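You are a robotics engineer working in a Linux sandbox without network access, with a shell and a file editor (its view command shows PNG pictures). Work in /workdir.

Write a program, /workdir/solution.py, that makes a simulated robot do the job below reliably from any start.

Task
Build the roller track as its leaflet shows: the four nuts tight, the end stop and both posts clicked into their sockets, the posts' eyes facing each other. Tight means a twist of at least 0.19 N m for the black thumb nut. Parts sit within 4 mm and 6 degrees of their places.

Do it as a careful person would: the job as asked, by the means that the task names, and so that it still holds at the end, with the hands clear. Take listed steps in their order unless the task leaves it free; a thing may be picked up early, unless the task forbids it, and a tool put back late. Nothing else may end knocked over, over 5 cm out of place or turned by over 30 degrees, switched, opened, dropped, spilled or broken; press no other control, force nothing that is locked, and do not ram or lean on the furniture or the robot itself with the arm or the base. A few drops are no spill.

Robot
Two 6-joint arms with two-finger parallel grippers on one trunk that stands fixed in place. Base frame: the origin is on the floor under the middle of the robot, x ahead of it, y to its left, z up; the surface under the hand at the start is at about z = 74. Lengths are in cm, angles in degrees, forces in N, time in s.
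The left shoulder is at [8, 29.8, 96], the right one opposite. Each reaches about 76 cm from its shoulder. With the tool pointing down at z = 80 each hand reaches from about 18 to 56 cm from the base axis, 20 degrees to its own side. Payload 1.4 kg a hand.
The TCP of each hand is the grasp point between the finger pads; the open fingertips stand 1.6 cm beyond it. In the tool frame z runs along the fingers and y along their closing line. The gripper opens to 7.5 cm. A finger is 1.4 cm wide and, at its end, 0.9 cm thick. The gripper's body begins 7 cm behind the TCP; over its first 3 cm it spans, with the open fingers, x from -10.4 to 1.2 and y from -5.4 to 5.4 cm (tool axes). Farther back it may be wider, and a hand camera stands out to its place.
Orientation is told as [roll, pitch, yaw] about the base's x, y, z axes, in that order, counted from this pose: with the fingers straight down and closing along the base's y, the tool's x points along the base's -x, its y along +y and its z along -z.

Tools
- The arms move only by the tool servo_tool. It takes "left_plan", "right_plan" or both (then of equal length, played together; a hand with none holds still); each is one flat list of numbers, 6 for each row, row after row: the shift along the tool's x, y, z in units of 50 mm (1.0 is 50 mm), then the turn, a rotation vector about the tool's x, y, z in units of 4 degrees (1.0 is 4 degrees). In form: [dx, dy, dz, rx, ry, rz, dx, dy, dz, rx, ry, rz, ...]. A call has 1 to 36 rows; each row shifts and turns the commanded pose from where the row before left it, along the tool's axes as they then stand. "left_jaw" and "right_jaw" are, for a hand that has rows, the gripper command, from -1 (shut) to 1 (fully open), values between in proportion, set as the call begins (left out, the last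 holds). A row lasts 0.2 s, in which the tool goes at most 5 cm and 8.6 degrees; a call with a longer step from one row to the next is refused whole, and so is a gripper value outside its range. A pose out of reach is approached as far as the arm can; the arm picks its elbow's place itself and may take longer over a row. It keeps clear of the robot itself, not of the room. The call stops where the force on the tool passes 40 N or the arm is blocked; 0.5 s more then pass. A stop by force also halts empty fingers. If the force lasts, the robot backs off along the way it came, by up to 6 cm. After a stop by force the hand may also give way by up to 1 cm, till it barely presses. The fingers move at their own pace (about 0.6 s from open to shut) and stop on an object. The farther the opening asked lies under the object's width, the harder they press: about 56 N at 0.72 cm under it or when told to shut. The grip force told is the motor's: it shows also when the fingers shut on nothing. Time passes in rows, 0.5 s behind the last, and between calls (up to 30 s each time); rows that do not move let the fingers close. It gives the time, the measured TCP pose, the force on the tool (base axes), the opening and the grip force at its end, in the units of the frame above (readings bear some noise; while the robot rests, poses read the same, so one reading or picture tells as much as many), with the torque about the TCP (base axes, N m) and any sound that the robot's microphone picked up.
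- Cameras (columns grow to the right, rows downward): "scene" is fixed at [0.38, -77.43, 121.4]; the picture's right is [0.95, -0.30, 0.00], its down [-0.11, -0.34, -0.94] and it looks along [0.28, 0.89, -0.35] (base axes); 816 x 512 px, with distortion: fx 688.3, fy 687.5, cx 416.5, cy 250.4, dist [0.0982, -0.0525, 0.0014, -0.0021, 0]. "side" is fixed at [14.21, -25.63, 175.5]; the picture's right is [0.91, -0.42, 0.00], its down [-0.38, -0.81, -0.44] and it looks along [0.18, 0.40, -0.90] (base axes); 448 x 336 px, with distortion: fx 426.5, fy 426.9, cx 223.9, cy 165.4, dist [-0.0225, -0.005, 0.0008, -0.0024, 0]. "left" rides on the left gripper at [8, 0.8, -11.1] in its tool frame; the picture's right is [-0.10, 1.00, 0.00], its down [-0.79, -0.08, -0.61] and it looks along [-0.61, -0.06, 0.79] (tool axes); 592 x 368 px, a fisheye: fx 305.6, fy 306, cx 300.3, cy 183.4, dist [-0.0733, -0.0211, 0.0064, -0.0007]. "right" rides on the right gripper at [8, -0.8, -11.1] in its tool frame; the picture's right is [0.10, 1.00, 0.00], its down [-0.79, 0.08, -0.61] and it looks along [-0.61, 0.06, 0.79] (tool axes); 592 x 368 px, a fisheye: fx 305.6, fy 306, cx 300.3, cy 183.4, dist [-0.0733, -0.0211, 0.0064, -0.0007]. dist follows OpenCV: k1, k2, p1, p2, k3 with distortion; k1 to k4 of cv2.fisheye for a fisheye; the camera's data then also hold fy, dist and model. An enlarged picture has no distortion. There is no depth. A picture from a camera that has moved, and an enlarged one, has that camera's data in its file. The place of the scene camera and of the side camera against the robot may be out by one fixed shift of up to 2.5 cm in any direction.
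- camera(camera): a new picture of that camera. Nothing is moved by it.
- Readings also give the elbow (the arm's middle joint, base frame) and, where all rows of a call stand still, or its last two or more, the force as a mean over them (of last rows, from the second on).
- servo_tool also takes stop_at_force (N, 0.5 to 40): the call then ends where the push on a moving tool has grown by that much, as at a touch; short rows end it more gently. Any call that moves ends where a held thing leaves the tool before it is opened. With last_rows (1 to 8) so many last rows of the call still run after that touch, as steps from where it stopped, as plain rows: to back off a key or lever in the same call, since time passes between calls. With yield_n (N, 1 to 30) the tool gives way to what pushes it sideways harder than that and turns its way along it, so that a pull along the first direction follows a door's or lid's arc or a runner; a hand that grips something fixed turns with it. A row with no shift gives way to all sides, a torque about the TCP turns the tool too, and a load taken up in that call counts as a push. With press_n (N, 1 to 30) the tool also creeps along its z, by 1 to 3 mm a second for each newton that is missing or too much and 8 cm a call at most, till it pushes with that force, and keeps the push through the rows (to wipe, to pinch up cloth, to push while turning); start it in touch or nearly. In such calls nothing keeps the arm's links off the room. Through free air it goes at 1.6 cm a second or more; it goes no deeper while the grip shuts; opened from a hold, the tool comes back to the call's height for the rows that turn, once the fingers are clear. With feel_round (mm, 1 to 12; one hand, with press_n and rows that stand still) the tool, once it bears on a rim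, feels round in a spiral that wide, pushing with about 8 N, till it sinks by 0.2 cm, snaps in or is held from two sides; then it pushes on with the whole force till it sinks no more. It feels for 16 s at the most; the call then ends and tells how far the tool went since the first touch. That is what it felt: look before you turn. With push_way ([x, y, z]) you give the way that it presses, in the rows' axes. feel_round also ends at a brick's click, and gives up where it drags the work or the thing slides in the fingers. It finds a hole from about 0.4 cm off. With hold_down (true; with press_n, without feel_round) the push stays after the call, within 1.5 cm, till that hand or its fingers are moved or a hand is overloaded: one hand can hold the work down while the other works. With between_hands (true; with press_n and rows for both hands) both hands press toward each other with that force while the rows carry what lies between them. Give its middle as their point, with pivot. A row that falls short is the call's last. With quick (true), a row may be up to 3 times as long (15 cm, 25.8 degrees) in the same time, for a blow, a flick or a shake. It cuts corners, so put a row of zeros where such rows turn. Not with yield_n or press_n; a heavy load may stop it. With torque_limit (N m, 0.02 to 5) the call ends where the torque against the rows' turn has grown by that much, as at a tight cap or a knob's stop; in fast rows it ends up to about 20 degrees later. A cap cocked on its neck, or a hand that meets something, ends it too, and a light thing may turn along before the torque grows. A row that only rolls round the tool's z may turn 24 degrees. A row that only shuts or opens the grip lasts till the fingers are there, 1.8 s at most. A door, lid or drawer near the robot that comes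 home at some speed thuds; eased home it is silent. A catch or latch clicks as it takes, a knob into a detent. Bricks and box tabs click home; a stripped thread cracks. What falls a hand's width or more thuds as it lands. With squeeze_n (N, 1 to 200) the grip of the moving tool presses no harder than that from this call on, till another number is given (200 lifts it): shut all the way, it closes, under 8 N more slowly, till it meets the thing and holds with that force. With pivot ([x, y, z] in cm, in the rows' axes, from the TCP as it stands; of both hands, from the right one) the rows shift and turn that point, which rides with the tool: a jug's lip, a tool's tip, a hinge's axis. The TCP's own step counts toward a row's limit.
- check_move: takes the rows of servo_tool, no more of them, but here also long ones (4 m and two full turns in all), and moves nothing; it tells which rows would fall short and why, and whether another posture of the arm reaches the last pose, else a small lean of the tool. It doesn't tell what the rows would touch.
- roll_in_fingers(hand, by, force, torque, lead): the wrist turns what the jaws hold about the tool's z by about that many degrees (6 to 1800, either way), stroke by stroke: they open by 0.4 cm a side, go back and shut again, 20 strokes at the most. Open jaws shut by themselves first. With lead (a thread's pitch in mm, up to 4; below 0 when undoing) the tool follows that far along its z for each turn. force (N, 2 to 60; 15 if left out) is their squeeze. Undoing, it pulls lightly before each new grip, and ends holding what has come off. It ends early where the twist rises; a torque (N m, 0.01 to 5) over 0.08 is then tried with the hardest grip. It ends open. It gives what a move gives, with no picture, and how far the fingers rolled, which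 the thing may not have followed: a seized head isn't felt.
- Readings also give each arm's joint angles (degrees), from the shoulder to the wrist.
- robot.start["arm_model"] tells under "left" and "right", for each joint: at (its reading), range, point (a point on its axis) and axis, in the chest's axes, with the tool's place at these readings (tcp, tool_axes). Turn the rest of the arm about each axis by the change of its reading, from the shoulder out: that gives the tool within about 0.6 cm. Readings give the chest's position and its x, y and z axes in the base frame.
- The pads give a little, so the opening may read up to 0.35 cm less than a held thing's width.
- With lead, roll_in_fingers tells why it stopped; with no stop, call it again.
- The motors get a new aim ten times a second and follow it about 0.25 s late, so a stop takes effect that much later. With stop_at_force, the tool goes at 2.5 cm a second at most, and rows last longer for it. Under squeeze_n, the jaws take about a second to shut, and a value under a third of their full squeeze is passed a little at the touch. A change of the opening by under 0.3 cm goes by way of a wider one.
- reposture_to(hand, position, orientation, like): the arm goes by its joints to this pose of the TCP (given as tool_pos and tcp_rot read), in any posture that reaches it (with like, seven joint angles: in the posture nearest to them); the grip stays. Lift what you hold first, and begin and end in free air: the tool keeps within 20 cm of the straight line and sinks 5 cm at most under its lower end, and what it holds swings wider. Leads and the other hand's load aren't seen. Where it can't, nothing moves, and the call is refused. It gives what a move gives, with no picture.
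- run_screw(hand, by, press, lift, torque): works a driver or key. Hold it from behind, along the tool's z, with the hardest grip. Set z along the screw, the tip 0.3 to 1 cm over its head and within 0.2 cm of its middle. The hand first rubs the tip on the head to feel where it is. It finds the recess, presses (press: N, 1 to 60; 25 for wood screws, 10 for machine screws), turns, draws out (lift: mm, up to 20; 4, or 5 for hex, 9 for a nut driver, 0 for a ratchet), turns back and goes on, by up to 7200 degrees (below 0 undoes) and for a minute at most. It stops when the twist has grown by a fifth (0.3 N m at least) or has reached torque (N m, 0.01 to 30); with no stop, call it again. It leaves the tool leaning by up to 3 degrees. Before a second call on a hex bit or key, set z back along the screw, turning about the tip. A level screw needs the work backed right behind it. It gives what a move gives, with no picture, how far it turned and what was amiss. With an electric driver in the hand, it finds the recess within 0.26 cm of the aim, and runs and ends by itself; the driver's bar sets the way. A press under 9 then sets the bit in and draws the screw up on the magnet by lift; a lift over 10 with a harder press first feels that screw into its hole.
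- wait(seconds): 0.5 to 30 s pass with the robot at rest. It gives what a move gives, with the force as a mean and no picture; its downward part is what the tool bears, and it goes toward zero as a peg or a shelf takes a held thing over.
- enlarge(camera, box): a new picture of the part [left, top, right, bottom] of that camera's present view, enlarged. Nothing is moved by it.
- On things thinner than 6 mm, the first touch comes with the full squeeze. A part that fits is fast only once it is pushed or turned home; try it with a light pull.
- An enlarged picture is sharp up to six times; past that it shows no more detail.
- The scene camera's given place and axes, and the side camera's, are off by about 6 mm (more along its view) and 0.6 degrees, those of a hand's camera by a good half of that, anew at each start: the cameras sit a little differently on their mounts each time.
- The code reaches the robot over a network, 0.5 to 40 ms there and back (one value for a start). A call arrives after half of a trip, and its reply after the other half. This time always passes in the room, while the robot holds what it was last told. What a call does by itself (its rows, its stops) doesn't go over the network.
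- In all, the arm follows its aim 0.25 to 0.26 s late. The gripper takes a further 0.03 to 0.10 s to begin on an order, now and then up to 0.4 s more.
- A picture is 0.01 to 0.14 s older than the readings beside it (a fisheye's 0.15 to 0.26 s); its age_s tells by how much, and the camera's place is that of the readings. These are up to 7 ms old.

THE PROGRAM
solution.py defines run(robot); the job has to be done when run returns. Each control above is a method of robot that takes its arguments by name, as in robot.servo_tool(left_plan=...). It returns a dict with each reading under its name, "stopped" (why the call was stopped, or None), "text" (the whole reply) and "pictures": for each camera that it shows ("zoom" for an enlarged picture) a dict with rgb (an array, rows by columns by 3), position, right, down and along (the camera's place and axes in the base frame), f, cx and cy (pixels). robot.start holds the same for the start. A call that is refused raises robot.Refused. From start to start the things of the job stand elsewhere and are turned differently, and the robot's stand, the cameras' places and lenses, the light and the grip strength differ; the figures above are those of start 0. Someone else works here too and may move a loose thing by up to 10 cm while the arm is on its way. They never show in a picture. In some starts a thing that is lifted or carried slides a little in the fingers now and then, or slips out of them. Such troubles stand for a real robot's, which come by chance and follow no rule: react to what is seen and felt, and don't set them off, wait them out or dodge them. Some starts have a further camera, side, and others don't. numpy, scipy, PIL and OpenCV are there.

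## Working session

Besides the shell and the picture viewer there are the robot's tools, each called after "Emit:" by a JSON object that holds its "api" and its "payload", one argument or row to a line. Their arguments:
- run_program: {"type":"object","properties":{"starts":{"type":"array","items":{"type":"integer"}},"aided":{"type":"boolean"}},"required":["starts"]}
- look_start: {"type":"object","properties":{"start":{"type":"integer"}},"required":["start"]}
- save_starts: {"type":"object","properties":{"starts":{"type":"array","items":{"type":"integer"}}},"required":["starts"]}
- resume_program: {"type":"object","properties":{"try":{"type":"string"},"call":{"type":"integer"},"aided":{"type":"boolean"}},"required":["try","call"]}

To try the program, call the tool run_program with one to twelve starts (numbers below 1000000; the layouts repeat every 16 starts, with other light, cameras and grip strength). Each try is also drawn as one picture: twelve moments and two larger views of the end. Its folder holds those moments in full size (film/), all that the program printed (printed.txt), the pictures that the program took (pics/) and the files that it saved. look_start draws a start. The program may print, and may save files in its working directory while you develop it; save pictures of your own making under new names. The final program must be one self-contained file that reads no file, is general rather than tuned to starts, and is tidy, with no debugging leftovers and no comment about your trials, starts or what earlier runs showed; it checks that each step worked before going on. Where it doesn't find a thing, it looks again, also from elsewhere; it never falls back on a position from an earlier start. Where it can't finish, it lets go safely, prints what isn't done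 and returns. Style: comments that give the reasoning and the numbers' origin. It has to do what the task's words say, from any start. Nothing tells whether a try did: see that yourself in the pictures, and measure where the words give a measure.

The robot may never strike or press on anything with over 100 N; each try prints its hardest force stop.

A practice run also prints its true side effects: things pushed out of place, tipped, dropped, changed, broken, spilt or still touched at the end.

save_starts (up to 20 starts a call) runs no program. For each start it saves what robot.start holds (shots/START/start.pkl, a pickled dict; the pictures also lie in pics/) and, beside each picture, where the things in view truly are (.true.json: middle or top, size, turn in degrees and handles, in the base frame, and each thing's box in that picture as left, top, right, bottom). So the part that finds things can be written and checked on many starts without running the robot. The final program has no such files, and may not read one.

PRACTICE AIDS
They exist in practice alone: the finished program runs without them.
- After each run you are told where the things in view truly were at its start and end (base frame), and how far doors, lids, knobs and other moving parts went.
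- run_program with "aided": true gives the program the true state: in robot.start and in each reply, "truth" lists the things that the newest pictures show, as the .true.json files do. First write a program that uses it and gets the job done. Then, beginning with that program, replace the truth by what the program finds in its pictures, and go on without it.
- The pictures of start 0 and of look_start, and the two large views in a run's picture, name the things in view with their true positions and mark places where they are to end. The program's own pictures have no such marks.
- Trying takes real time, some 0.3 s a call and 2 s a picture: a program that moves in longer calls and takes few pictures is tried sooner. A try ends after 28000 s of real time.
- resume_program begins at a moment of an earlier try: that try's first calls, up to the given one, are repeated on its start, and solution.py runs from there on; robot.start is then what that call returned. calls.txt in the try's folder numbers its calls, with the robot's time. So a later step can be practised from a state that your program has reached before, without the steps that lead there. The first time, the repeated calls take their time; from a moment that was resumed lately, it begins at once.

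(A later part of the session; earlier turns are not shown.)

View /workdir/tmp/m.png

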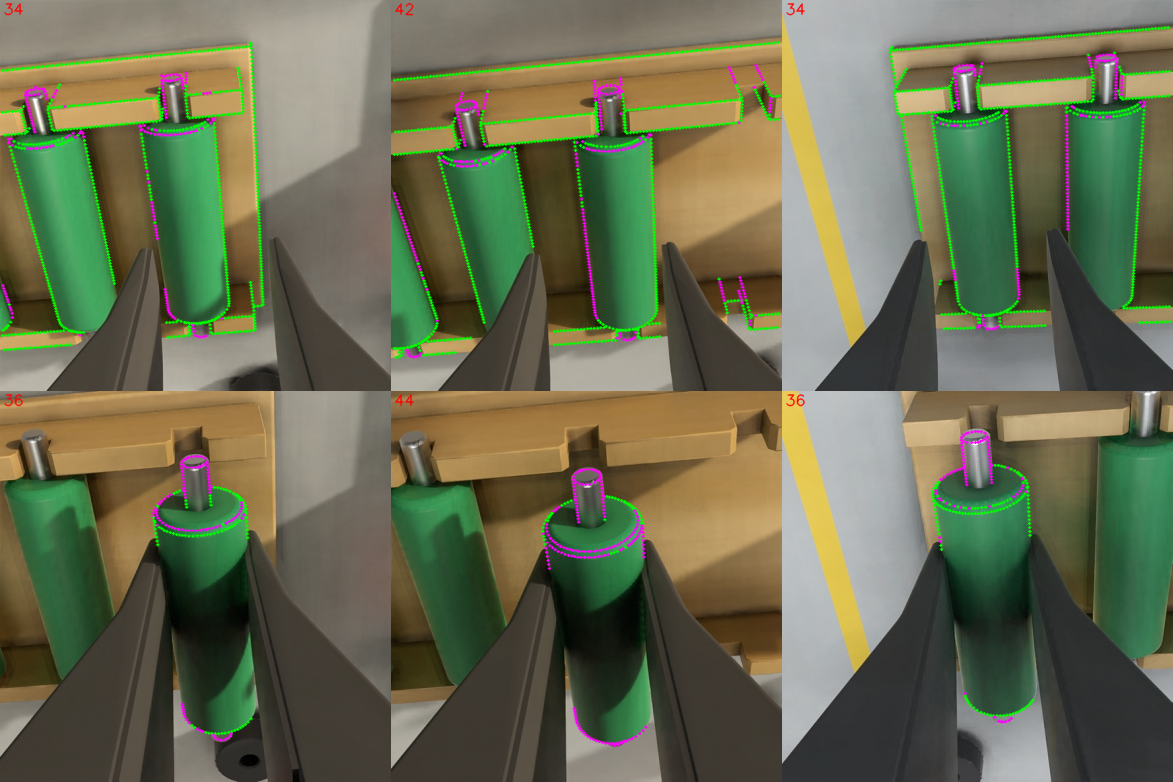

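```bash
cd /workdir; ls; ls src dev runs; wc -l src/*; cat build.sh; cat src/10_geometry.py src/20_models.py
```

```text
__pycache__
build.sh
dev
mont.py
pics
runs
shots
solution.py
src
start0
tmp
dev:
__pycache__
ba.py
base.py
ck.sh
d1.py
d10.py
d11.py
d12.py
d13.py
d14.py
d15.py
d16.py
d17.py
d2.py
d3.py
d4.py
d5.py
d6.py
d7.py
d8.py
d9.py
e2.py
e3.py
e4.py
e_survey.py
f1.py
f2.py
f3.py
hooks.py
kin0.py
models0.py
off.py
plot.py
show.py
t1.py
t2.py
t3.py
t4.py
t5.py
t6.py
tri.py
v.py
vis.py

runs:
002_start8
003_start8
004_start8
005_start8
006_start0
006_start1
006_start7
006_start9
007_start0
007_start7
007_start9
008_start0
009_start16
009_start17
009_start18
009_start19
009_start20
009_start21
009_start22
009_start25
009_start26
009_start27
009_start29
009_start30
010_start16
010_start27
011_start16
011_start27
012_start27

src:
10_geometry.py
20_models.py
30_vision.py
35_search.py
40_arm.py
50_survey.py
60_plan.py
70_hands.py
  161 src/10_geometry.py
  130 src/20_models.py
  244 src/30_vision.py
  146 src/35_search.py
  226 src/40_arm.py
  196 src/50_survey.py
  136 src/60_plan.py
  101 src/70_hands.py
 1340 total
#!/bin/bash
# build.sh [extra dev file...] : development build; build.sh final : the tidy program
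cd /workdir
if [ "$1" = final ]; then cat src/*.py > solution.py; else
 (echo "import os; os.environ['OMP_NUM_THREADS']=os.environ['OPENBLAS_NUM_THREADS']='1'"; cat src/*.py dev/hooks.py "$@") > solution.py; fi
python3 -m py_compile solution.py
"""Builds the roller track: side plates, rollers, rails, nuts, end stop and posts, in the leaflet's order.

The arms read some degrees off, and the fits are a millimetre wide. So the hand cameras do the measuring: wire models
of the parts are fitted to the edges in their pictures. That first calibrates each arm, then finds each part just
before it is gripped, and last shows the held part and its seat in one picture, whatever the arm's error is.

Lengths are in cm, angles in degrees, poses are 4 x 4 matrices in the base frame unless they are named otherwise.
"""
import itertools

import cv2
import numpy as np
from scipy.optimize import least_squares
from scipy.spatial import ConvexHull
from scipy.spatial.transform import Rotation

TABLE = 74.0  # the surface's height, from the task


class Trouble(Exception):
    """A step did not work out; the text says what was seen or felt."""


# ---------------------------------------------------------------------------------------------------------- geometry

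def shift(x=0.0, y=0.0, z=0.0):
    M = np.eye(4)
    M[:3, 3] = x, y, z
    return M


def turn(axis, degrees):
    M = np.eye(4)
    i, j = (axis + 1) % 3, (axis + 2) % 3
    M[i, i] = M[j, j] = np.cos(np.radians(degrees))
    M[j, i] = np.sin(np.radians(degrees))
    M[i, j] = -M[j, i]
    return M


def Rx(degrees):
    return turn(0, degrees)


def Ry(degrees):
    return turn(1, degrees)


def Rz(degrees):
    return turn(2, degrees)


def step(x):
    """The pose that shifts by x[:3] and turns by the rotation vector x[3:]."""
    M = shift(*x[:3])
    M[:3, :3] = cv2.Rodrigues(np.radians(np.asarray(x[3:], float)))[0]
    return M


def twist(M):
    """The inverse of step."""
    return np.r_[M[:3, 3], Rotation.from_matrix(M[:3, :3]).as_rotvec(degrees=True)]


def inv(M):
    N = np.eye(4)
    N[:3, :3], N[:3, 3] = M[:3, :3].T, -M[:3, 3] @ M[:3, :3]
    return N


def apply(M, P):
    return np.asarray(P, float) @ M[:3, :3].T + M[:3, 3]


def norm(v):
    return np.linalg.norm(v, axis=-1)


def unit(v):
    return v / (norm(v)[..., None] + 1e-12)


def heading(M):
    return np.degrees(np.arctan2(M[1, 0], M[0, 0]))


def tilt(M):
    return np.degrees(np.arccos(min(abs(M[2, 2]), 1.0)))


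def level(M):
    """The upright frame at the place of M."""
    return shift(*M[:3, 3]) @ Rz(heading(M))


def ramp(x, zero, one):
    return np.clip((x - zero) / (one - zero), 0, 1)


def box(x, y, z):
    return np.array(list(itertools.product(x, y, z)), float)


def drum(levels, sides=24):
    """Corners of a round body about z from (radius, height) pairs; its mean radius is the one given."""
    a = np.arange(sides) * 2 * np.pi / sides
    ring = np.c_[np.cos(a), np.sin(a)] * 2 / (1 + np.cos(np.pi / sides))
    return np.vstack([np.c_[r * ring, np.full(sides, z)] for r, z in levels])


class Solid:
    """A union of convex pieces, with the edges that a picture can show of it.

    Each edge is (start, end, normal of one face, normal of the other). holes are rims in an upper face. With
    grounded, edges on z = 0 are left out, because the contact shadow smears them.
    """

    def __init__(self, pieces, holes=(), grounded=False):
        planes, edges = [], []
        for V in pieces:
            hull = ConvexHull(V)
            faces = hull.equations
            planes.append(faces[np.unique(np.round(faces, 4), axis=0, return_index=True)[1]])
            edges += [[*V[np.delete(corners, k)], faces[i, :3], faces[j, :3]]
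                      for i, corners in enumerate(hull.simplices) for k, j in enumerate(hull.neighbors[i])
                      if j > i and faces[i, :3] @ faces[j, :3] < 0.9999]
        self.planes, self.first = np.vstack(planes), np.cumsum([0] + [len(p) for p in planes[:-1]])
        self.corners = np.vstack(pieces)
        self.bounds = box(*zip(self.corners.min(0), self.corners.max(0)))
        self.middle = self.bounds.mean(0)
        self.radius = norm(self.corners - self.middle).max()
        points = np.vstack([np.linspace(a, b, 2 + int(norm(b - a) / 0.5)) for a, b, _, _ in edges])
        self.points = points[np.unique(np.round(points / 0.3), axis=0, return_index=True)[1]]
        kept = []
        for a, b, m, n in edges:
            if grounded and max(a[2], b[2]) < 1e-3:
                continue
            # Where another piece covers either face, the edge is only a seam.
            P = a + np.linspace(0.0125, 0.9875, 40)[:, None] * (b - a)
            bare = np.minimum(self.gap(P + 0.01 * (m - unit(n - m * (m @ n)))),
                              self.gap(P + 0.01 * (n - unit(m - n * (m @ n))))) >= 0
            kept += [[a + (b - a) * i / 40, a + (b - a) * j / 40, m, n]
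                     for i, j in np.flatnonzero(np.diff(np.r_[0, bare, 0])).reshape(-1, 2)]
        sharp = [m @ n < 0.85 for _, _, m, n in kept]  # blunter edges are facets of a round face
        kept += [[a, b, (0, 0, 1), (0, 0, 1)] for rim in holes for a, b in zip(rim, np.roll(rim, 1, 0))]
        self.edges = np.array(kept, float)
        self.sharp = np.array(sharp + [True] * (len(kept) - len(sharp)))

    def gap(self, P):
        """How far the points are outside; a little too small off the corners, negative inside."""
        return np.maximum.reduceat(P @ self.planes[:, :3].T + self.planes[:, 3], self.first, axis=1).min(1)

    def hides(self, P, eye, margin=0.0):
        """Which of the lines from the points to the eye pass through the solid."""
        a = (P @ self.planes[:, :3].T + self.planes[:, 3] - margin).astype(np.float32)
        b = (self.planes[:, :3] @ eye + self.planes[:, 3] - margin).astype(np.float32)
        t = a / (a - b + 1e-9)
        enter, leave = np.where(a > 0, np.where(b > 0, 2, t), 0), np.where((a <= 0) & (b > 0), t, 1)
        return (np.maximum.reduceat(enter, self.first, axis=1) < np.minimum.reduceat(leave, self.first, axis=1)).any(1)


# ------------------------------------------------------------------------------------------------------------ models
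# All sizes were measured by fitting these shapes to close pictures of the kit. The bed's frame has x along the track
# toward the red socket, y toward the white socket and z up from the table.

PITCH, GAUGE, STUD_X, SOCKET_Y = 3.6, 3.6, 10.8, 6.2
BED_TOP, SOCKET_TOP, PILLAR_TOP, RAIL_TOP, STUD_TOP = 1.0, 1.78, 5.6, 6.8, 7.8
SIGNS = (1, -1)


def pair(x):
    return -x, x


def bed_solid():
    floor = BED_TOP - 0.05  # the board's rounded edge shows this much lower than its top
    pieces = [box(pair(12.5), pair(8), (0, floor))]
    pillar = [np.vstack([box((10.03, 11.6), pair(0.89), (floor, 5.42)), box((10.17, 11.6), pair(0.89), [PILLAR_TOP])]),
              drum([(0.29, PILLAR_TOP), (0.29, STUD_TOP - 0.08), (0.21, STUD_TOP)], 16) + (STUD_X, 0, 0)]
    pillar += [np.vstack([box((9.2, 10.03), (s * 0.34, s * 0.89), (floor, 5.42)),
                          box((9.2, 10.17), (s * 0.51, s * 0.89), [PILLAR_TOP])]) for s in SIGNS]
    pieces += [P * (sx, 1, 1) + (0, sy * GAUGE, 0) for sx in SIGNS for sy in SIGNS for P in pillar]
    wall = np.vstack([box([r], pair(r), [z]) for r, z in
                      ((1.5, floor), (1.5, SOCKET_TOP), (1.23, SOCKET_TOP), (1.13, 1.63), (1.13, floor))])
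    pieces += [apply(shift(*at) @ Rz(a), wall) for at in ((0, SOCKET_Y), (0, -SOCKET_Y), (STUD_X, 0))
               for a in (0, 90, 180, 270)]
    return Solid(pieces, grounded=True)


def teeth(length, notch):
    """The x ranges between five notches of that half width."""
    cuts = [-length] + [i * PITCH + s * notch for i in range(-2, 3) for s in (-1, 1)] + [length]
    return list(zip(cuts[::2], cuts[1::2]))


def plate_pieces():
    return [box(pair(9.9), pair(0.3), (0, 3.14))] + [
        np.vstack([box(a, pair(0.3), (3.14, 4.44)), box(b, pair(0.3), [4.6])])
        for a, b in zip(teeth(9.9, 0.34), teeth(9.9, 0.49))]


def rack_pieces():
    return [box(pair(9.5), pair(4.2), (0, 0.75))] + [
        box((7 * sx, 9 * sx), (2.6 * sy + 0.45 * s, 2.6 * sy + 1.2 * s), (0.75, 2.18))
        for sx, sy, s in itertools.product(SIGNS, repeat=3)]


def tray_pieces():
    return [box(pair(9.4), pair(4.4), (0, 0.45))] + [
        box(x, (3.3 * s, 3.9 * s), (0.45, 2.5)) for x in teeth(9.0, 0.35) for s in SIGNS]


def roller_pieces():
    return [apply(Rx(90), P) for P in [drum([(0.92, -3.13), (1, -3.05), (1, 3.05), (0.92, 3.13)])] +
            [drum([(0.26, 3.13 * s), (0.26, 4.19 * s)], 16) for s in SIGNS]]


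def post_solid():
    """The eye looks along y."""
    return Solid([box(pair(1.1), pair(1.1), (0, 1.17)), box(pair(0.575), pair(0.575), (1.17, 6.25)),
                  box(pair(0.97), pair(0.76), (6.25, 8.36)),
                  apply(shift(z=7.32) @ Rx(-90), drum([(0.67, 0.76), (0.67, 1.16)]))])


def on_leaflet(up, along, out=(0,)):
    """Points on the leaning leaflet. Its frame lies under the last panel, the one with the track from above."""
    return apply(shift(-2.4, 0, 0.6) @ Ry(-60), box(up, along, out))


def leaflet_solid():
    rims = [on_leaflet(up, along)[[0, 1, 3, 2]] for up, along in
            (((0.8, 27), (-6.4, 33.8)), ((0.8, 27), (7.0, 20.4)), ((9.5, 18.3), (-6.4, 33.8)), ((1.2, 8.1), pair(5.3)))]
    return Solid([on_leaflet((0, 31), (-7.3, 34.7), (-0.3, 0))], rims)


IN_RACK = [shift(0, 2.6 * s, 0.8) for s in SIGNS]
IN_TRAY = [shift(PITCH * i, 0, 2.0) for i in range(-2, 3)]
SOLIDS = {
    "bed": bed_solid(), "plate": Solid(plate_pieces()), "roller": Solid(roller_pieces()),
    "rack": Solid(rack_pieces(), grounded=True), "tray": Solid(tray_pieces(), grounded=True),
    "full rack": Solid(rack_pieces() + [apply(M, P) for M in IN_RACK for P in plate_pieces()], grounded=True),
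    "full tray": Solid(tray_pieces() + [apply(M, roller_pieces()[0]) for M in IN_TRAY], grounded=True),
    "rail": Solid([box(pair(11.82), pair(0.8), (0, 1.16))],
                  [drum([(0.34, 1.16)], 16) + (s * STUD_X, 0, 0) for s in SIGNS]),
    "nut": Solid([drum([(1.21, 0), (1.21, 1.38)])], [drum([(0.39, 1.38)], 16)]),
    "stop": Solid([box(pair(1.1), pair(1.1), (0, 1.17)), box(pair(0.48), pair(2.2), (1.35, 6.85))]),
    "reflector": post_solid(), "sender": post_solid(), "leaflet": leaflet_solid(),
}

# The gripper in the tool frame. A finger is a wedge that flares away from the camera; its inner face is at y = 0.
TIP = 1.6
FINGER_OUTLINE = np.array([  # as the hand camera sees it: outer edge, tip, and the far edge of the inner face
    [0.53, 2.4, -5.18], [0.51, 0.77, -1.26], [0.5, 0.36, 1.08], [0.53, 0.25, 1.47], [0.48, 0.04, 1.43],
    [-0.46, -0.01, 1.47], [-1.77, 0.0, 0.16], [-2.98, 0.08, -1.19], [-4.75, 0.2, -3.17]])


def finger_solids(levels):
    """Both fingers from cross sections (z, x near the camera, far x, thickness)."""
    cuts = [box((near, far), (0, thick), [z]) for z, near, far, thick in levels]
    return [Solid([np.vstack(two) * (1, s, 1) for two in zip(cuts, cuts[1:])]) for s in SIGNS]


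SEEN_FINGERS = finger_solids([(1.47, 0.53, -0.5, 0.28), (-1.26, 0.53, -3.1, 0.78), (-7, 0.6, -8.5, 3.2)])
SOLID_FINGERS = finger_solids([(TIP, 0.7, -0.7, 0.9), (-1.2, 0.7, -3.1, 0.9), (-4, 0.8, -5.6, 2), (-7, 1.2, -10.4, 2.6)])
PALM = Solid([box((-10.4, 1.6), pair(6), (-10, -7)), box((-10, 0), pair(4), (-20, -10))])
CAMERA = Solid([box((6, 11.5), pair(2.8), (-15, -10))])


def gripper(tool, width, fingers):
    return [(f, tool @ shift(y=s * width / 2)) for f, s in zip(fingers, SIGNS)] + [(PALM, tool)]


class Thing:
    """A thing on the table. Once it is built in, seat is its pose in the bed's frame."""

    def __init__(self, kind, pose):
        self.kind, self.pose, self.seat = kind, pose, None

    @property
    def solid(self):
        return SOLIDS[self.kind]

    @property
    def middle(self):
        return apply(self.pose, self.solid.middle)

    @property
    def bounds(self):
        return apply(self.pose, self.solid.bounds)
```

```bash
cd /workdir; cat src/30_vision.py; cat src/35_search.py
```

```text
# ------------------------------------------------------------------------------------------------------------- vision

HUES = {  # middle and half width of the hue, least saturation
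    "red": (0, 17, 0.4), "blue": (218, 20, 0.4), "green": (143, 25, 0.35), "yellow": (50, 12, 0.5), "wood": (34, 13, 0.25)}
PAINT = {"roller": "green", "rail": "yellow", "stop": "red", "sender": "blue"}


class View:
    """An enlarged hand-camera picture. Its pose follows the arm's calibration, also a later one."""

    def __init__(self, arm, picture):
        self.arm, self.width, self.rgb = arm, arm.width, picture["rgb"]
        self.read = joints(shift(*-arm.told_base) @ picture_pose(picture) @ inv(arm.told_mount)) + arm.lash
        self.f, self.centre = picture["f"], np.array([picture["cx"], picture["cy"]]) - 0.5
        self.size = np.array(self.rgb.shape[1::-1])
        lab = cv2.GaussianBlur(cv2.cvtColor(self.rgb.astype(np.float32) / 255, cv2.COLOR_RGB2Lab), (0, 0), 0.6)
        self.lab = (100 * lab).astype(np.int16)  # whole hundredths take half the memory
        self.maps = {}

    @property
    def tool(self):
        return self.arm.forward(self.read + self.arm.offsets)

    @property
    def pose(self):
        return self.tool @ self.arm.mount

    def project(self, Q):
        return Q[..., :2] / np.maximum(Q[..., 2:], 1e-3) * self.f + self.centre

    def profiles(self, px, normal, reach):
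        """Lab colours across the picture's edges, a pixel apart and averaged a little along them."""
        across = np.arange(-reach, reach + 1)[:, None] * normal[:, None]
        return sum(sample(self.lab, (px + k * normal[:, ::-1] * (1, -1))[:, None] + across) / 300 for k in (-1.7, 0, 1.7))

    def colour(self, name):
        """How well each pixel has the colour, from 0 to 255; "open" marks those that the gripper does not hide."""
        if "open" not in self.maps:
            self.sort_colours()
        if name == "busy" and name not in self.maps:
            reach = int(self.f / 25) | 1  # the width of a post's stem, seen from afar
            self.maps[name] = cv2.dilate(self.edges()[0], np.ones((reach, reach), np.uint8))
        return 255 - self.maps[name[4:]] if name.startswith("not ") else self.maps[name]

    def sort_colours(self):
        free = np.full(self.rgb.shape[:2], 255, np.uint8)
        for solid, M in gripper(np.eye(4), self.width, SEEN_FINGERS):
            Q = apply(inv(self.arm.mount) @ M, solid.points)
            cv2.fillConvexPoly(free, cv2.convexHull(self.project(Q[Q[:, 2] > 1.5]).astype(np.int32)), 0)
        rgb = cv2.GaussianBlur(self.rgb, (0, 0), 0.8).astype(np.float32) + 4
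        self.white = self.arm.white
        if self.white is None:
            # The table is grey, so in a wide view the commonest tint near grey is that of the light and the camera.
            some = rgb[::6, ::6][free[::6, ::6] > 0]
            tints, tint = np.log(some / some.mean(1, keepdims=True)), np.zeros(3)
            for width in (0.3, 0.2, 0.12, 0.08):
                grey = np.exp(-0.5 * (norm(tints - tint) / width) ** 2) * some.mean(1)
                tint = grey @ tints / (grey.sum() + 1e-6)
            self.white = np.exp(tint) * np.percentile(some.mean(1)[grey >= np.median(grey)], 80)
        hue, saturation, value = cv2.split(cv2.cvtColor((rgb / self.white).astype(np.float32), cv2.COLOR_RGB2HSV))
        maps = {key: ramp(abs((hue - middle + 180) % 360 - 180), half + 4, half - 4) * ramp(saturation, least - 0.1, least + 0.1)
                for key, (middle, half, least) in HUES.items()}
        maps["dark"] = ramp(value, 0.8, 0.55) * ramp(saturation, 0.45, 0.3)
        maps["black"] = ramp(value, 0.5, 0.3) * ramp(saturation, 0.6, 0.4)
        maps["pale"] = ramp(value, 0.3, 0.5) * ramp(saturation, 0.3, 0.18)
        self.maps.update({key: (255 * m).astype(np.uint8) for key, m in maps.items()}, open=free)

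    def edges(self):
        """How clear an edge each pixel has, and across which direction, in steps of 1/256 of a half turn."""
        if "edges" not in self.maps:
            lab = cv2.GaussianBlur(self.lab.astype(np.float32) / 100, (0, 0), 0.7)
            dx, dy = (cv2.Sobel(lab, cv2.CV_32F, i, 1 - i) / 8 for i in (1, 0))
            xx, yy, xy = (dx * dx).sum(2), (dy * dy).sum(2), (dx * dy).sum(2)
            self.maps["edges"] = ((255 * (xx + yy) / (xx + yy + 1)).astype(np.uint8),
                                  (np.arctan2(2 * xy, xx - yy) * 128 / np.pi % 256).astype(np.uint8))
        return self.maps["edges"]


def sample(image, px):
    return cv2.remap(image, px.astype(np.float32), None, cv2.INTER_LINEAR, borderMode=cv2.BORDER_REPLICATE)


def outline(view, thing, others, spacing):
    """Points on the edges that the view shows of a thing: their places, directions and, on its silhouette, ways out."""
    camera, M = view.pose, thing.pose
    N = inv(camera) @ M
    eye, E = inv(N)[:3, 3], thing.solid.edges
    front = np.einsum("ek,efk->fe", eye - E[:, 0], E[:, 2:]) > 0
    rim = front[0] ^ front[1]
    drawn = rim | thing.solid.sharp & front[0]
    E, rim = E[drawn], rim[drawn]
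    ends = apply(N, E[:, :2])
    ends[..., 2] = np.maximum(ends[..., 2], 2)
    length = np.minimum(norm(view.project(ends[:, 0]) - view.project(ends[:, 1])), 3000)
    count = np.diff(np.r_[0, np.round(np.cumsum(length) / spacing)]).astype(int)
    e = np.repeat(np.arange(len(E)), count)
    t = (np.arange(len(e)) - np.repeat(np.cumsum(count) - count, count) + 0.5) / count[e]
    P = E[e, 0] + t[:, None] * (E[e, 1] - E[e, 0])
    Q = apply(N, P)
    px = view.project(Q)
    ok = (Q[:, 2] > 2) & (px > 3).all(1) & (px < view.size - 4).all(1)
    P, e = P[ok], e[ok]
    blockers = [(thing.solid, M, 0)] + [(s, W, 0.1) for s, W in gripper(view.tool, view.width, SEEN_FINGERS)]
    for other, W, margin in blockers + [(t.solid, t.pose, 0.04) for t in others if t is not thing]:
        A, source = apply(inv(W) @ M, P + 0.02 * (E[e, 2] + E[e, 3])), apply(inv(W), camera[:3, 3])
        near = np.flatnonzero(norm(np.cross(unit(A - source), other.middle - source)) < other.radius + 0.2)
        if len(near):
            gone = near[other.hides(A[near], source, margin)]
            P, e = np.delete(P, gone, 0), np.delete(e, gone)
    R = M[:3, :3].T
    return apply(M, P), unit(E[e, 1] - E[e, 0]) @ R, (E[e, 2] + E[e, 3]) * rim[e, None] @ R


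class Match:
    """The four strongest picture edges beside each point of some things' outlines, up to reach cm away."""

    def __init__(self, view, things, reach, others):
        self.view, self.from_base = view, inv(view.pose)
        outlines = [outline(view, thing, [*things, *others], 5 if reach < 0.3 else 9) for thing in things]
        self.P, along, out = map(np.vstack, zip(*outlines))
        if not len(self.P):
            return
        Q = apply(self.from_base, self.P)
        self.px = view.project(Q)
        self.normal = unit(view.project(apply(self.from_base, self.P + 0.01 * along)) - self.px)[:, ::-1] * (1, -1)
        self.scale = view.f / np.median(Q[:, 2])
        self.reach = np.clip(reach * self.scale, 2.5, 40)
        r = int(np.ceil(self.reach))
        colours = view.profiles(self.px, self.normal, r + 2)
        slope = norm(colours[:, 2:] - colours[:, :-2]) / 2
        a, b, c = slope[:, :-2], slope[:, 1:-1], slope[:, 2:]
        peaks = np.where((b > a) & (b >= c), b, 0)
        best = np.argsort(-peaks, axis=1)[:, :4]
        fraction = np.clip((a - c) / np.minimum(2 * (a - 2 * b + c), -1e-6), -0.5, 0.5)
        self.offset = best - r + np.take_along_axis(fraction, best, 1)
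        peaks = np.take_along_axis(peaks, best, 1)
        # One Lab unit a pixel is about what stands out from the grain.
        self.strength = peaks ** 2 / (peaks ** 2 + 1) * np.sqrt(peaks / (peaks[:, :1] + 1e-6))
        # An edge of a painted part counts little unless it has that colour on its inner side, or on both sides.
        side = np.sum((view.project(apply(self.from_base, self.P + 0.01 * out)) - self.px) * self.normal, 1)
        inner = (0.5 + np.sign(side.round(6)) / 2)[:, None]
        kinds = np.repeat([thing.kind for thing in things], [len(P) for P, _, _ in outlines])
        for kind in set(kinds) & set(PAINT):
            before, after = (sample(view.colour(PAINT[kind]), self.px[:, None] + (self.offset + k)[..., None] *
                                    self.normal[:, None]) / 255 for k in (-3, 3))
            self.strength[kinds == kind] *= (0.3 + 0.7 * (inner * before + (1 - inner) * after))[kinds == kind]

    def weigh(self, move, sigma):
        Q = apply(self.from_base @ move, self.P)
        miss = self.offset - np.sum((self.view.project(Q) - self.px) * self.normal, 1)[:, None]
        return Q, miss, self.strength * np.exp(-0.5 * (miss / sigma) ** 2)

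    def hits(self, move):
        """How well each point lies on an edge. Edges are rounded by some 0.03 cm, which close up is over a pixel."""
        return self.weigh(move, max(1, 0.035 * self.scale))[2].max(1)

    def equations(self, move, frame, sigma):
        """Normal equations for a further step in the given frame."""
        Q, miss, w = self.weigh(move, sigma)
        total = w.sum(1)
        miss = (w * miss).sum(1) / (total + 1e-9)
        w = total / (total + 0.15) / (2 * max(sigma, 1)) ** 2  # halved, as neighbouring points err together
        N = self.from_base @ frame
        g = np.c_[self.normal, -np.sum(self.normal * Q[:, :2], 1) / Q[:, 2]] * self.view.f / Q[:, 2:] @ N[:3, :3]
        J = np.c_[g, np.radians(np.cross(apply(inv(N), Q), g))]
        return J.T @ (J * w[:, None]), J.T @ (w * miss)


class Fit:
    """Moves some things, as one, onto the edges in the views; pose is where the first of them comes to lie.

    doubt holds the standard errors of their places in cm and degrees, along and about the axes of frame (the first
    thing's upright frame if none is given), and x a first step. score is the share of the outline that ends on edges.
    """

    def __init__(self, things, views, doubt, reaches=(0.5, 0.2, 0.08), others=(), frame=None, x=np.zeros(6)):
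        frame = level(things[0].pose) if frame is None else frame
        prior, others = np.diag(1 / np.square(doubt)), [thing for thing in others if thing not in things]
        for reach in reaches:
            begun = frame @ step(x)
            moved = [Thing(thing.kind, begun @ inv(frame) @ thing.pose) for thing in things]
            matches = [m for m in (Match(view, moved, reach, others) for view in views) if len(m.P)]
            for share in np.geomspace(0.5, 0.2, 6):
                F, H, g = frame @ step(x), prior.copy(), -prior @ x
                for m in matches:
                    h, b = m.equations(F @ inv(begun), F, max(share * m.reach, 0.8))
                    H, g = H + h, g + b
                x = twist(step(x) @ step(1.3 * np.linalg.solve(H, g)))  # reweighting converges slowly, so overshoot
        self.move, self.x, self.information = frame @ step(x) @ inv(frame), x, H - prior
        self.pose = self.move @ things[0].pose
        hits = [m.hits(frame @ step(x) @ inv(begun)) for m in matches]
        self.count = sum(map(len, hits))
        self.score = sum(h.sum() for h in hits) / (self.count + 5)


def best_fit(things, view, doubt, starts, others, frame=None, reach=0.5):
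    """Tries a fit from several first steps, since parallel edges and shadows offer false ones."""
    rough = [Fit(things, [view], doubt, (reach, 0.6 * reach), others, frame, np.asarray(x, float)) for x in starts]
    rough.sort(key=lambda fit: -fit.score)
    fits = [Fit(things, [view], doubt, (0.2, 0.08), others, frame, fit.x) for fit in rough[:2]]
    return max(fits, key=lambda fit: fit.score)


def finger_outline(view, mount):
    """Pixels on both fingers' silhouettes, with their outward normals."""
    counts = (16, 12, 6, 3, 0, 6, 10, 10)
    P, D = np.array([(a + (i + 0.5) / n * (b - a), unit(b - a))
                     for a, b, n in zip(FINGER_OUTLINE, FINGER_OUTLINE[1:], counts) for i in range(n)]).swapaxes(0, 1)
    P = np.vstack([(P + (0, view.width / 2, 0)) * (1, s, 1) for s in SIGNS])
    D = np.vstack([D * (s, 1, s) for s in SIGNS])
    px = view.project(apply(inv(mount), P))
    return px, unit(view.project(apply(inv(mount), P + 0.01 * D)) - px)[:, ::-1] * (-1, 1)


def find_mount(arm, views):
    """The camera's pose in the tool frame, from pictures of the dark fingers at two openings."""
    shifts = box(range(-90, 91, 3), range(-90, 91, 3), [0])[:, :2]
    score = 0
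    for view in views:
        slope = np.stack(np.gradient(cv2.GaussianBlur(view.lab[..., 0] / 100, (0, 0), 3))[::-1], -1)
        px, normal = finger_outline(view, arm.told_mount)
        at = np.clip(np.round(px + shifts[:, None]), 0, view.size - 1).astype(int)
        score += np.clip(np.sum(slope[at[..., 1], at[..., 0]] * normal, -1), 0, 3).mean(1)
    x = np.r_[-shifts[score.argmax()] / views[0].f * 13, 0, 0, 0, 0]  # the fingers are some 13 cm from the camera
    doubt = np.repeat([0.4, 0.25], 3)  # how differently the cameras sit on their mounts
    for reach in (20, 10, 5, 3):
        seen = []
        for view in views:
            px, normal = finger_outline(view, arm.told_mount @ step(x))
            light = view.profiles(px, normal, reach + 2)[..., 0]
            slope = (light[:, 2:] - light[:, :-2]) / 2
            k = slope[:, 1:-1].argmax(1)
            a, b, c = (slope[np.arange(len(k)), k + i] for i in range(3))
            offset = k - reach + np.clip((a - c) / np.minimum(2 * (a - 2 * b + c), -1e-6), -0.5, 0.5)
            ok = (b > 2) & (px > 5).all(1) & (px < view.size - 6).all(1)
            seen.append((view, ok, normal, px + offset[:, None] * normal))
        result = least_squares(lambda x: np.concatenate(
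            [np.sum((finger_outline(view, arm.told_mount @ step(x))[0] - px) * normal, 1)[ok]
             for view, ok, normal, px in seen] + [x / doubt]), x, loss="soft_l1", max_nfev=12)
        x = result.x
    # The outline has 252 points in the two pictures; a true fit has most of them within a pixel.
    return arm.told_mount @ step(x) if np.sum(abs(result.fun) < 1) > 130 else None


# ------------------------------------------------------------------------------------------------------------- search

def column(*heights):
    return box([0], [0], heights)


# For each kind: the turn after which it looks the same, the grid step of a search, and points that have a colour seen
# from any side ("not" for those beside it that must not have it). The first group lies about the upright axis.
LOOKS = {
    "bed": (360, 1.0, [("dark", box((-2, 2), (-2, 2), [1])), ("dark", box((-7, -3.5, 3.5, 7), (-6, 0, 6), [1])),
                       ("red", box((9.5, 12.1), pair(1.3), [1.7])), ("blue", box(pair(1.3), (-7.5, -4.9), [1.7]))]),
    "full tray": (180, 0.7, [("green", column(2)), ("green", box(np.arange(-2, 3) * PITCH, (-2.3, 0, 2.3), [2])),
                             ("wood", box((-8.5, -5.4, -1.8, 1.8, 5.4, 8.5), pair(3.6), [2.2]))]),
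    "full rack": (180, 0.7, [("wood", column(0.75)), ("wood", box((-8.5, -4, 0, 4, 8.5), (-3.5, 0, 3.5), [0.75])),
                             ("not wood", np.vstack([box(pair(12), (-3, 0, 3), [0]), box((-6, 0, 6), pair(7), [0])]))]),
    "leaflet": (80, 0.7, [("green", on_leaflet([4.7], (-0.5, 0, 0.5))), ("yellow", on_leaflet((3.1, 6.3), (-3, 0, 3))),
                          ("not dark", on_leaflet((1.6, 10.5, 20), (8, 19, 22, 33)))]),
    "rail": (180, 0.5, [("yellow", column(0.6)), ("yellow", box((-11.4, -8, -4, 4, 8, 11.4), pair(0.4), [0.6])),
                        ("not yellow", box(pair(13.2), [0], [0.3])), ("not yellow", box((-8, 0, 8), pair(1.9), [0.6]))]),
    "roller": (180, 0.5, [("green", column(0)), ("green", box(pair(0.5), (-2.5, 0, 2.5), [0])),
                          ("not green", box([0], pair(4), [0]))]),
    "nut": (0, 0.4, [("dark", drum([(0.6, 0.7)], 6)), ("not dark", drum([(2.1, 0.6)], 10))]),
    "stop": (180, 0.5, [("red", column(0.6, 2, 4, 6.3)), ("red", box([0], pair(1.7), (2, 4, 6.3)))]),
    "sender": (90, 0.5, [("blue", column(0.6, 2, 3.5, 5, 6.6, 7.8))]),
    "reflector": (90, 0.4, [("busy", column(0.6, 3, 5, 7.5)), ("pale", column(0.6, 2, 3.5, 5, 6.6, 7.8))]),
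}


def lookup(view, Q):
    """Rows and columns of points in the camera's frame, and which of them the picture shows."""
    px = view.project(Q) + 0.5
    x, y = np.moveaxis(np.clip(px, 0, view.size - 1).astype(np.int32), -1, 0)
    return (y, x), (Q[..., 2] > 2) & (px > 0).all(-1) & (px < view.size).all(-1) & (view.colour("open")[y, x] > 0)


def placed(N, P):
    """The points P under each of the poses N."""
    return np.einsum("kij,nj->kni", N[:, :3, :3], P, optimize=True) + N[:, None, :3, 3]


def colour_score(groups, poses, views, spread=0.0, unseen=0.2):
    """For each pose, how well the marks have their colours, forgiving spread cm; a hidden group scores unseen."""
    score = 1.0
    for name, P in groups:
        total, count = 0.0, 0.0
        for view in views:
            Q = placed(inv(view.pose) @ poses, P)
            at, seen = lookup(view, Q)
            if seen.any():
                size = 2 * int(spread * view.f / np.median(Q[seen, 2])) + 1
                image = cv2.dilate(view.colour(name), np.ones((size, size), np.uint8))
                total, count = total + (image[at] / 255 * seen).mean(1), count + seen.mean(1)
        score = score * (total + 0.1 * unseen) / (count + 0.1)
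    return score * np.ones(len(poses))


def edge_score(solid, poses, views, spread):
    """For each pose, how much better the pictures' edges agree with the solid's than with edges across them."""
    lengths = norm(solid.edges[:, 1] - solid.edges[:, 0]) * solid.sharp
    at = np.linspace(0, lengths.sum(), 122)[1:-1]
    e = np.searchsorted(np.cumsum(lengths), at)
    a, b, m, n = solid.edges[e].swapaxes(0, 1)
    P = b + unit(a - b) * (np.cumsum(lengths)[e] - at)[:, None]
    total, count = 0.0, 20.0
    for view in views:
        N = inv(view.pose) @ poses
        Q = placed(N, P)
        (y, x), seen = lookup(view, Q)
        if seen.any():
            rays = -np.einsum("kij,ki->kj", N[:, :3, :3], N[:, :3, 3])[:, None] - P
            seen &= np.maximum(np.sum(rays * m, -1), np.sum(rays * n, -1)) > 0
            along = view.project(placed(N, P + 0.05 * unit(b - a))) - view.project(Q)
            k = np.round(np.arctan2(along[..., 0], -along[..., 1]) * 8 / np.pi).astype(int) % 8
            size = 2 * int(spread * view.f / np.median(Q[..., 2]).clip(8) + 0.5) + 1
            clear, across = view.edges()
            maps = np.array([cv2.dilate(clear * (across - np.uint8((32 * i - 25) % 256) < 51), np.ones((size, size), np.uint8))
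                             for i in range(8)])
            total = total + ((maps[k, y, x] / 255 - maps[(k + 4) % 8, y, x] / 510) * seen).sum(1)
            count = count + seen.sum(1)
    return total / count * np.ones(len(poses))


def candidates(kind, views, allowed, count, rest=np.eye(4), spread=0.0):
    """The likeliest poses of a thing that rests on the table where the function allowed says so, best first."""
    period, grid, groups = LOOKS[kind]
    solid = SOLIDS[kind]
    cells = box(np.arange(14, 85, grid), np.arange(-50, 60, grid), [TABLE])  # what the arms reach, and the leaflet
    cells = cells[allowed(cells)]
    poses = np.tile(rest, (len(cells), 1, 1))
    poses[:, :3, 3] += cells
    score = colour_score(groups[:1], poses, views, spread)
    cells = cells[np.argsort(-score)[:min(np.sum(score > 0.3), 6000)]]
    if not len(cells):
        return []
    span = norm(apply(rest, solid.corners)[:, :2]).max()
    turns = np.linspace(0, period, int(np.radians(period) * span / grid / 1.2) + 1, endpoint=False)
    best, scores = np.zeros((0, 4, 4)), np.zeros(0)
    for angle in turns:
        poses = np.tile(Rz(angle) @ rest, (len(cells), 1, 1))
        poses[:, :3, 3] += cells
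        best, scores = np.r_[best, poses], np.r_[scores, colour_score(groups, poses, views, spread)]
        keep = np.argsort(-scores)[:6000 if kind == "reflector" else 400]  # white on grey is told by edges alone
        best, scores = best[keep], scores[keep]
    scores *= np.concatenate([edge_score(solid, best[i:i + 1000], views, 0.55 * grid + spread)
                              for i in range(0, len(best), 1000)]).clip(0.01)
    found = []
    while len(found) < count and scores.max() > 0:
        found.append(best[scores.argmax()])
        scores[norm(best[:, :3, 3] - found[-1][:3, 3]) < min(span, 2.0) + 0.2] = 0
    return found


def shown(view, solid, M):
    """The share of a solid that lies in the picture and clear of the gripper."""
    return lookup(view, apply(inv(view.pose) @ M, solid.points))[1].mean()


def vouch(kind, views, guess, others):
    """Fits a candidate in each view that shows it, as the views disagree by millimetres. Gives a score and a pose."""
    solid, fits, hits = SOLIDS[kind], [], []
    for view in views:
        if shown(view, solid, guess) > 0.4:
            fits.append(Fit([Thing(kind, guess)], [view], (0.4, 0.4, 0.05, 0.2, 0.2, 15), (0.6, 0.3, 0.12), others))
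            colour = colour_score(LOOKS[kind][2], fits[-1].pose[None], [view], unseen=1)[0]
            hits.append(fits[-1].score * fits[-1].count * min(1.25 * colour, 1))
    return (sum(hits) / (sum(f.count for f in fits) + 10), fits[np.argmax(hits)].pose) if fits else (0.0, guess)


def eye_forward(post, views, others):
    """The post's pose with its eye along y: of its four quarter turns, that with most of the eye's colour in place."""
    marks = apply(shift(0, 1.18, 7.32) @ Rx(90), drum([(0.2, 0), (0.45, 0)], 8))
    marks = np.vstack([marks, apply(shift(0, 0.98, 7.32) @ Rx(90), drum([(0.7, 0)], 16))])
    colour, poses, votes = "red" if post.kind == "reflector" else "black", [post.pose @ Rz(90 * k) for k in range(4)], []
    for M in poses:
        votes.append(0.0)
        for view in views:
            if shown(view, post.solid, M) > 0.4:
                W = Fit([Thing(post.kind, M)], [view], (0.3, 0.3, 0.05, 0.2, 0.2, 4), (0.4, 0.15), others).pose
                Q = apply(inv(view.pose) @ W, marks)
                at, seen = lookup(view, Q)
                seen &= ~post.solid.hides(marks, apply(inv(W), view.pose[:3, 3]))
                votes[-1] += np.sum((view.colour(colour)[at] / 255 - 0.3) * seen * view.f / Q[:, 2])
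    LOG("eye", post.kind, np.array(votes).round())
    return poses[np.argmax(votes)]
```

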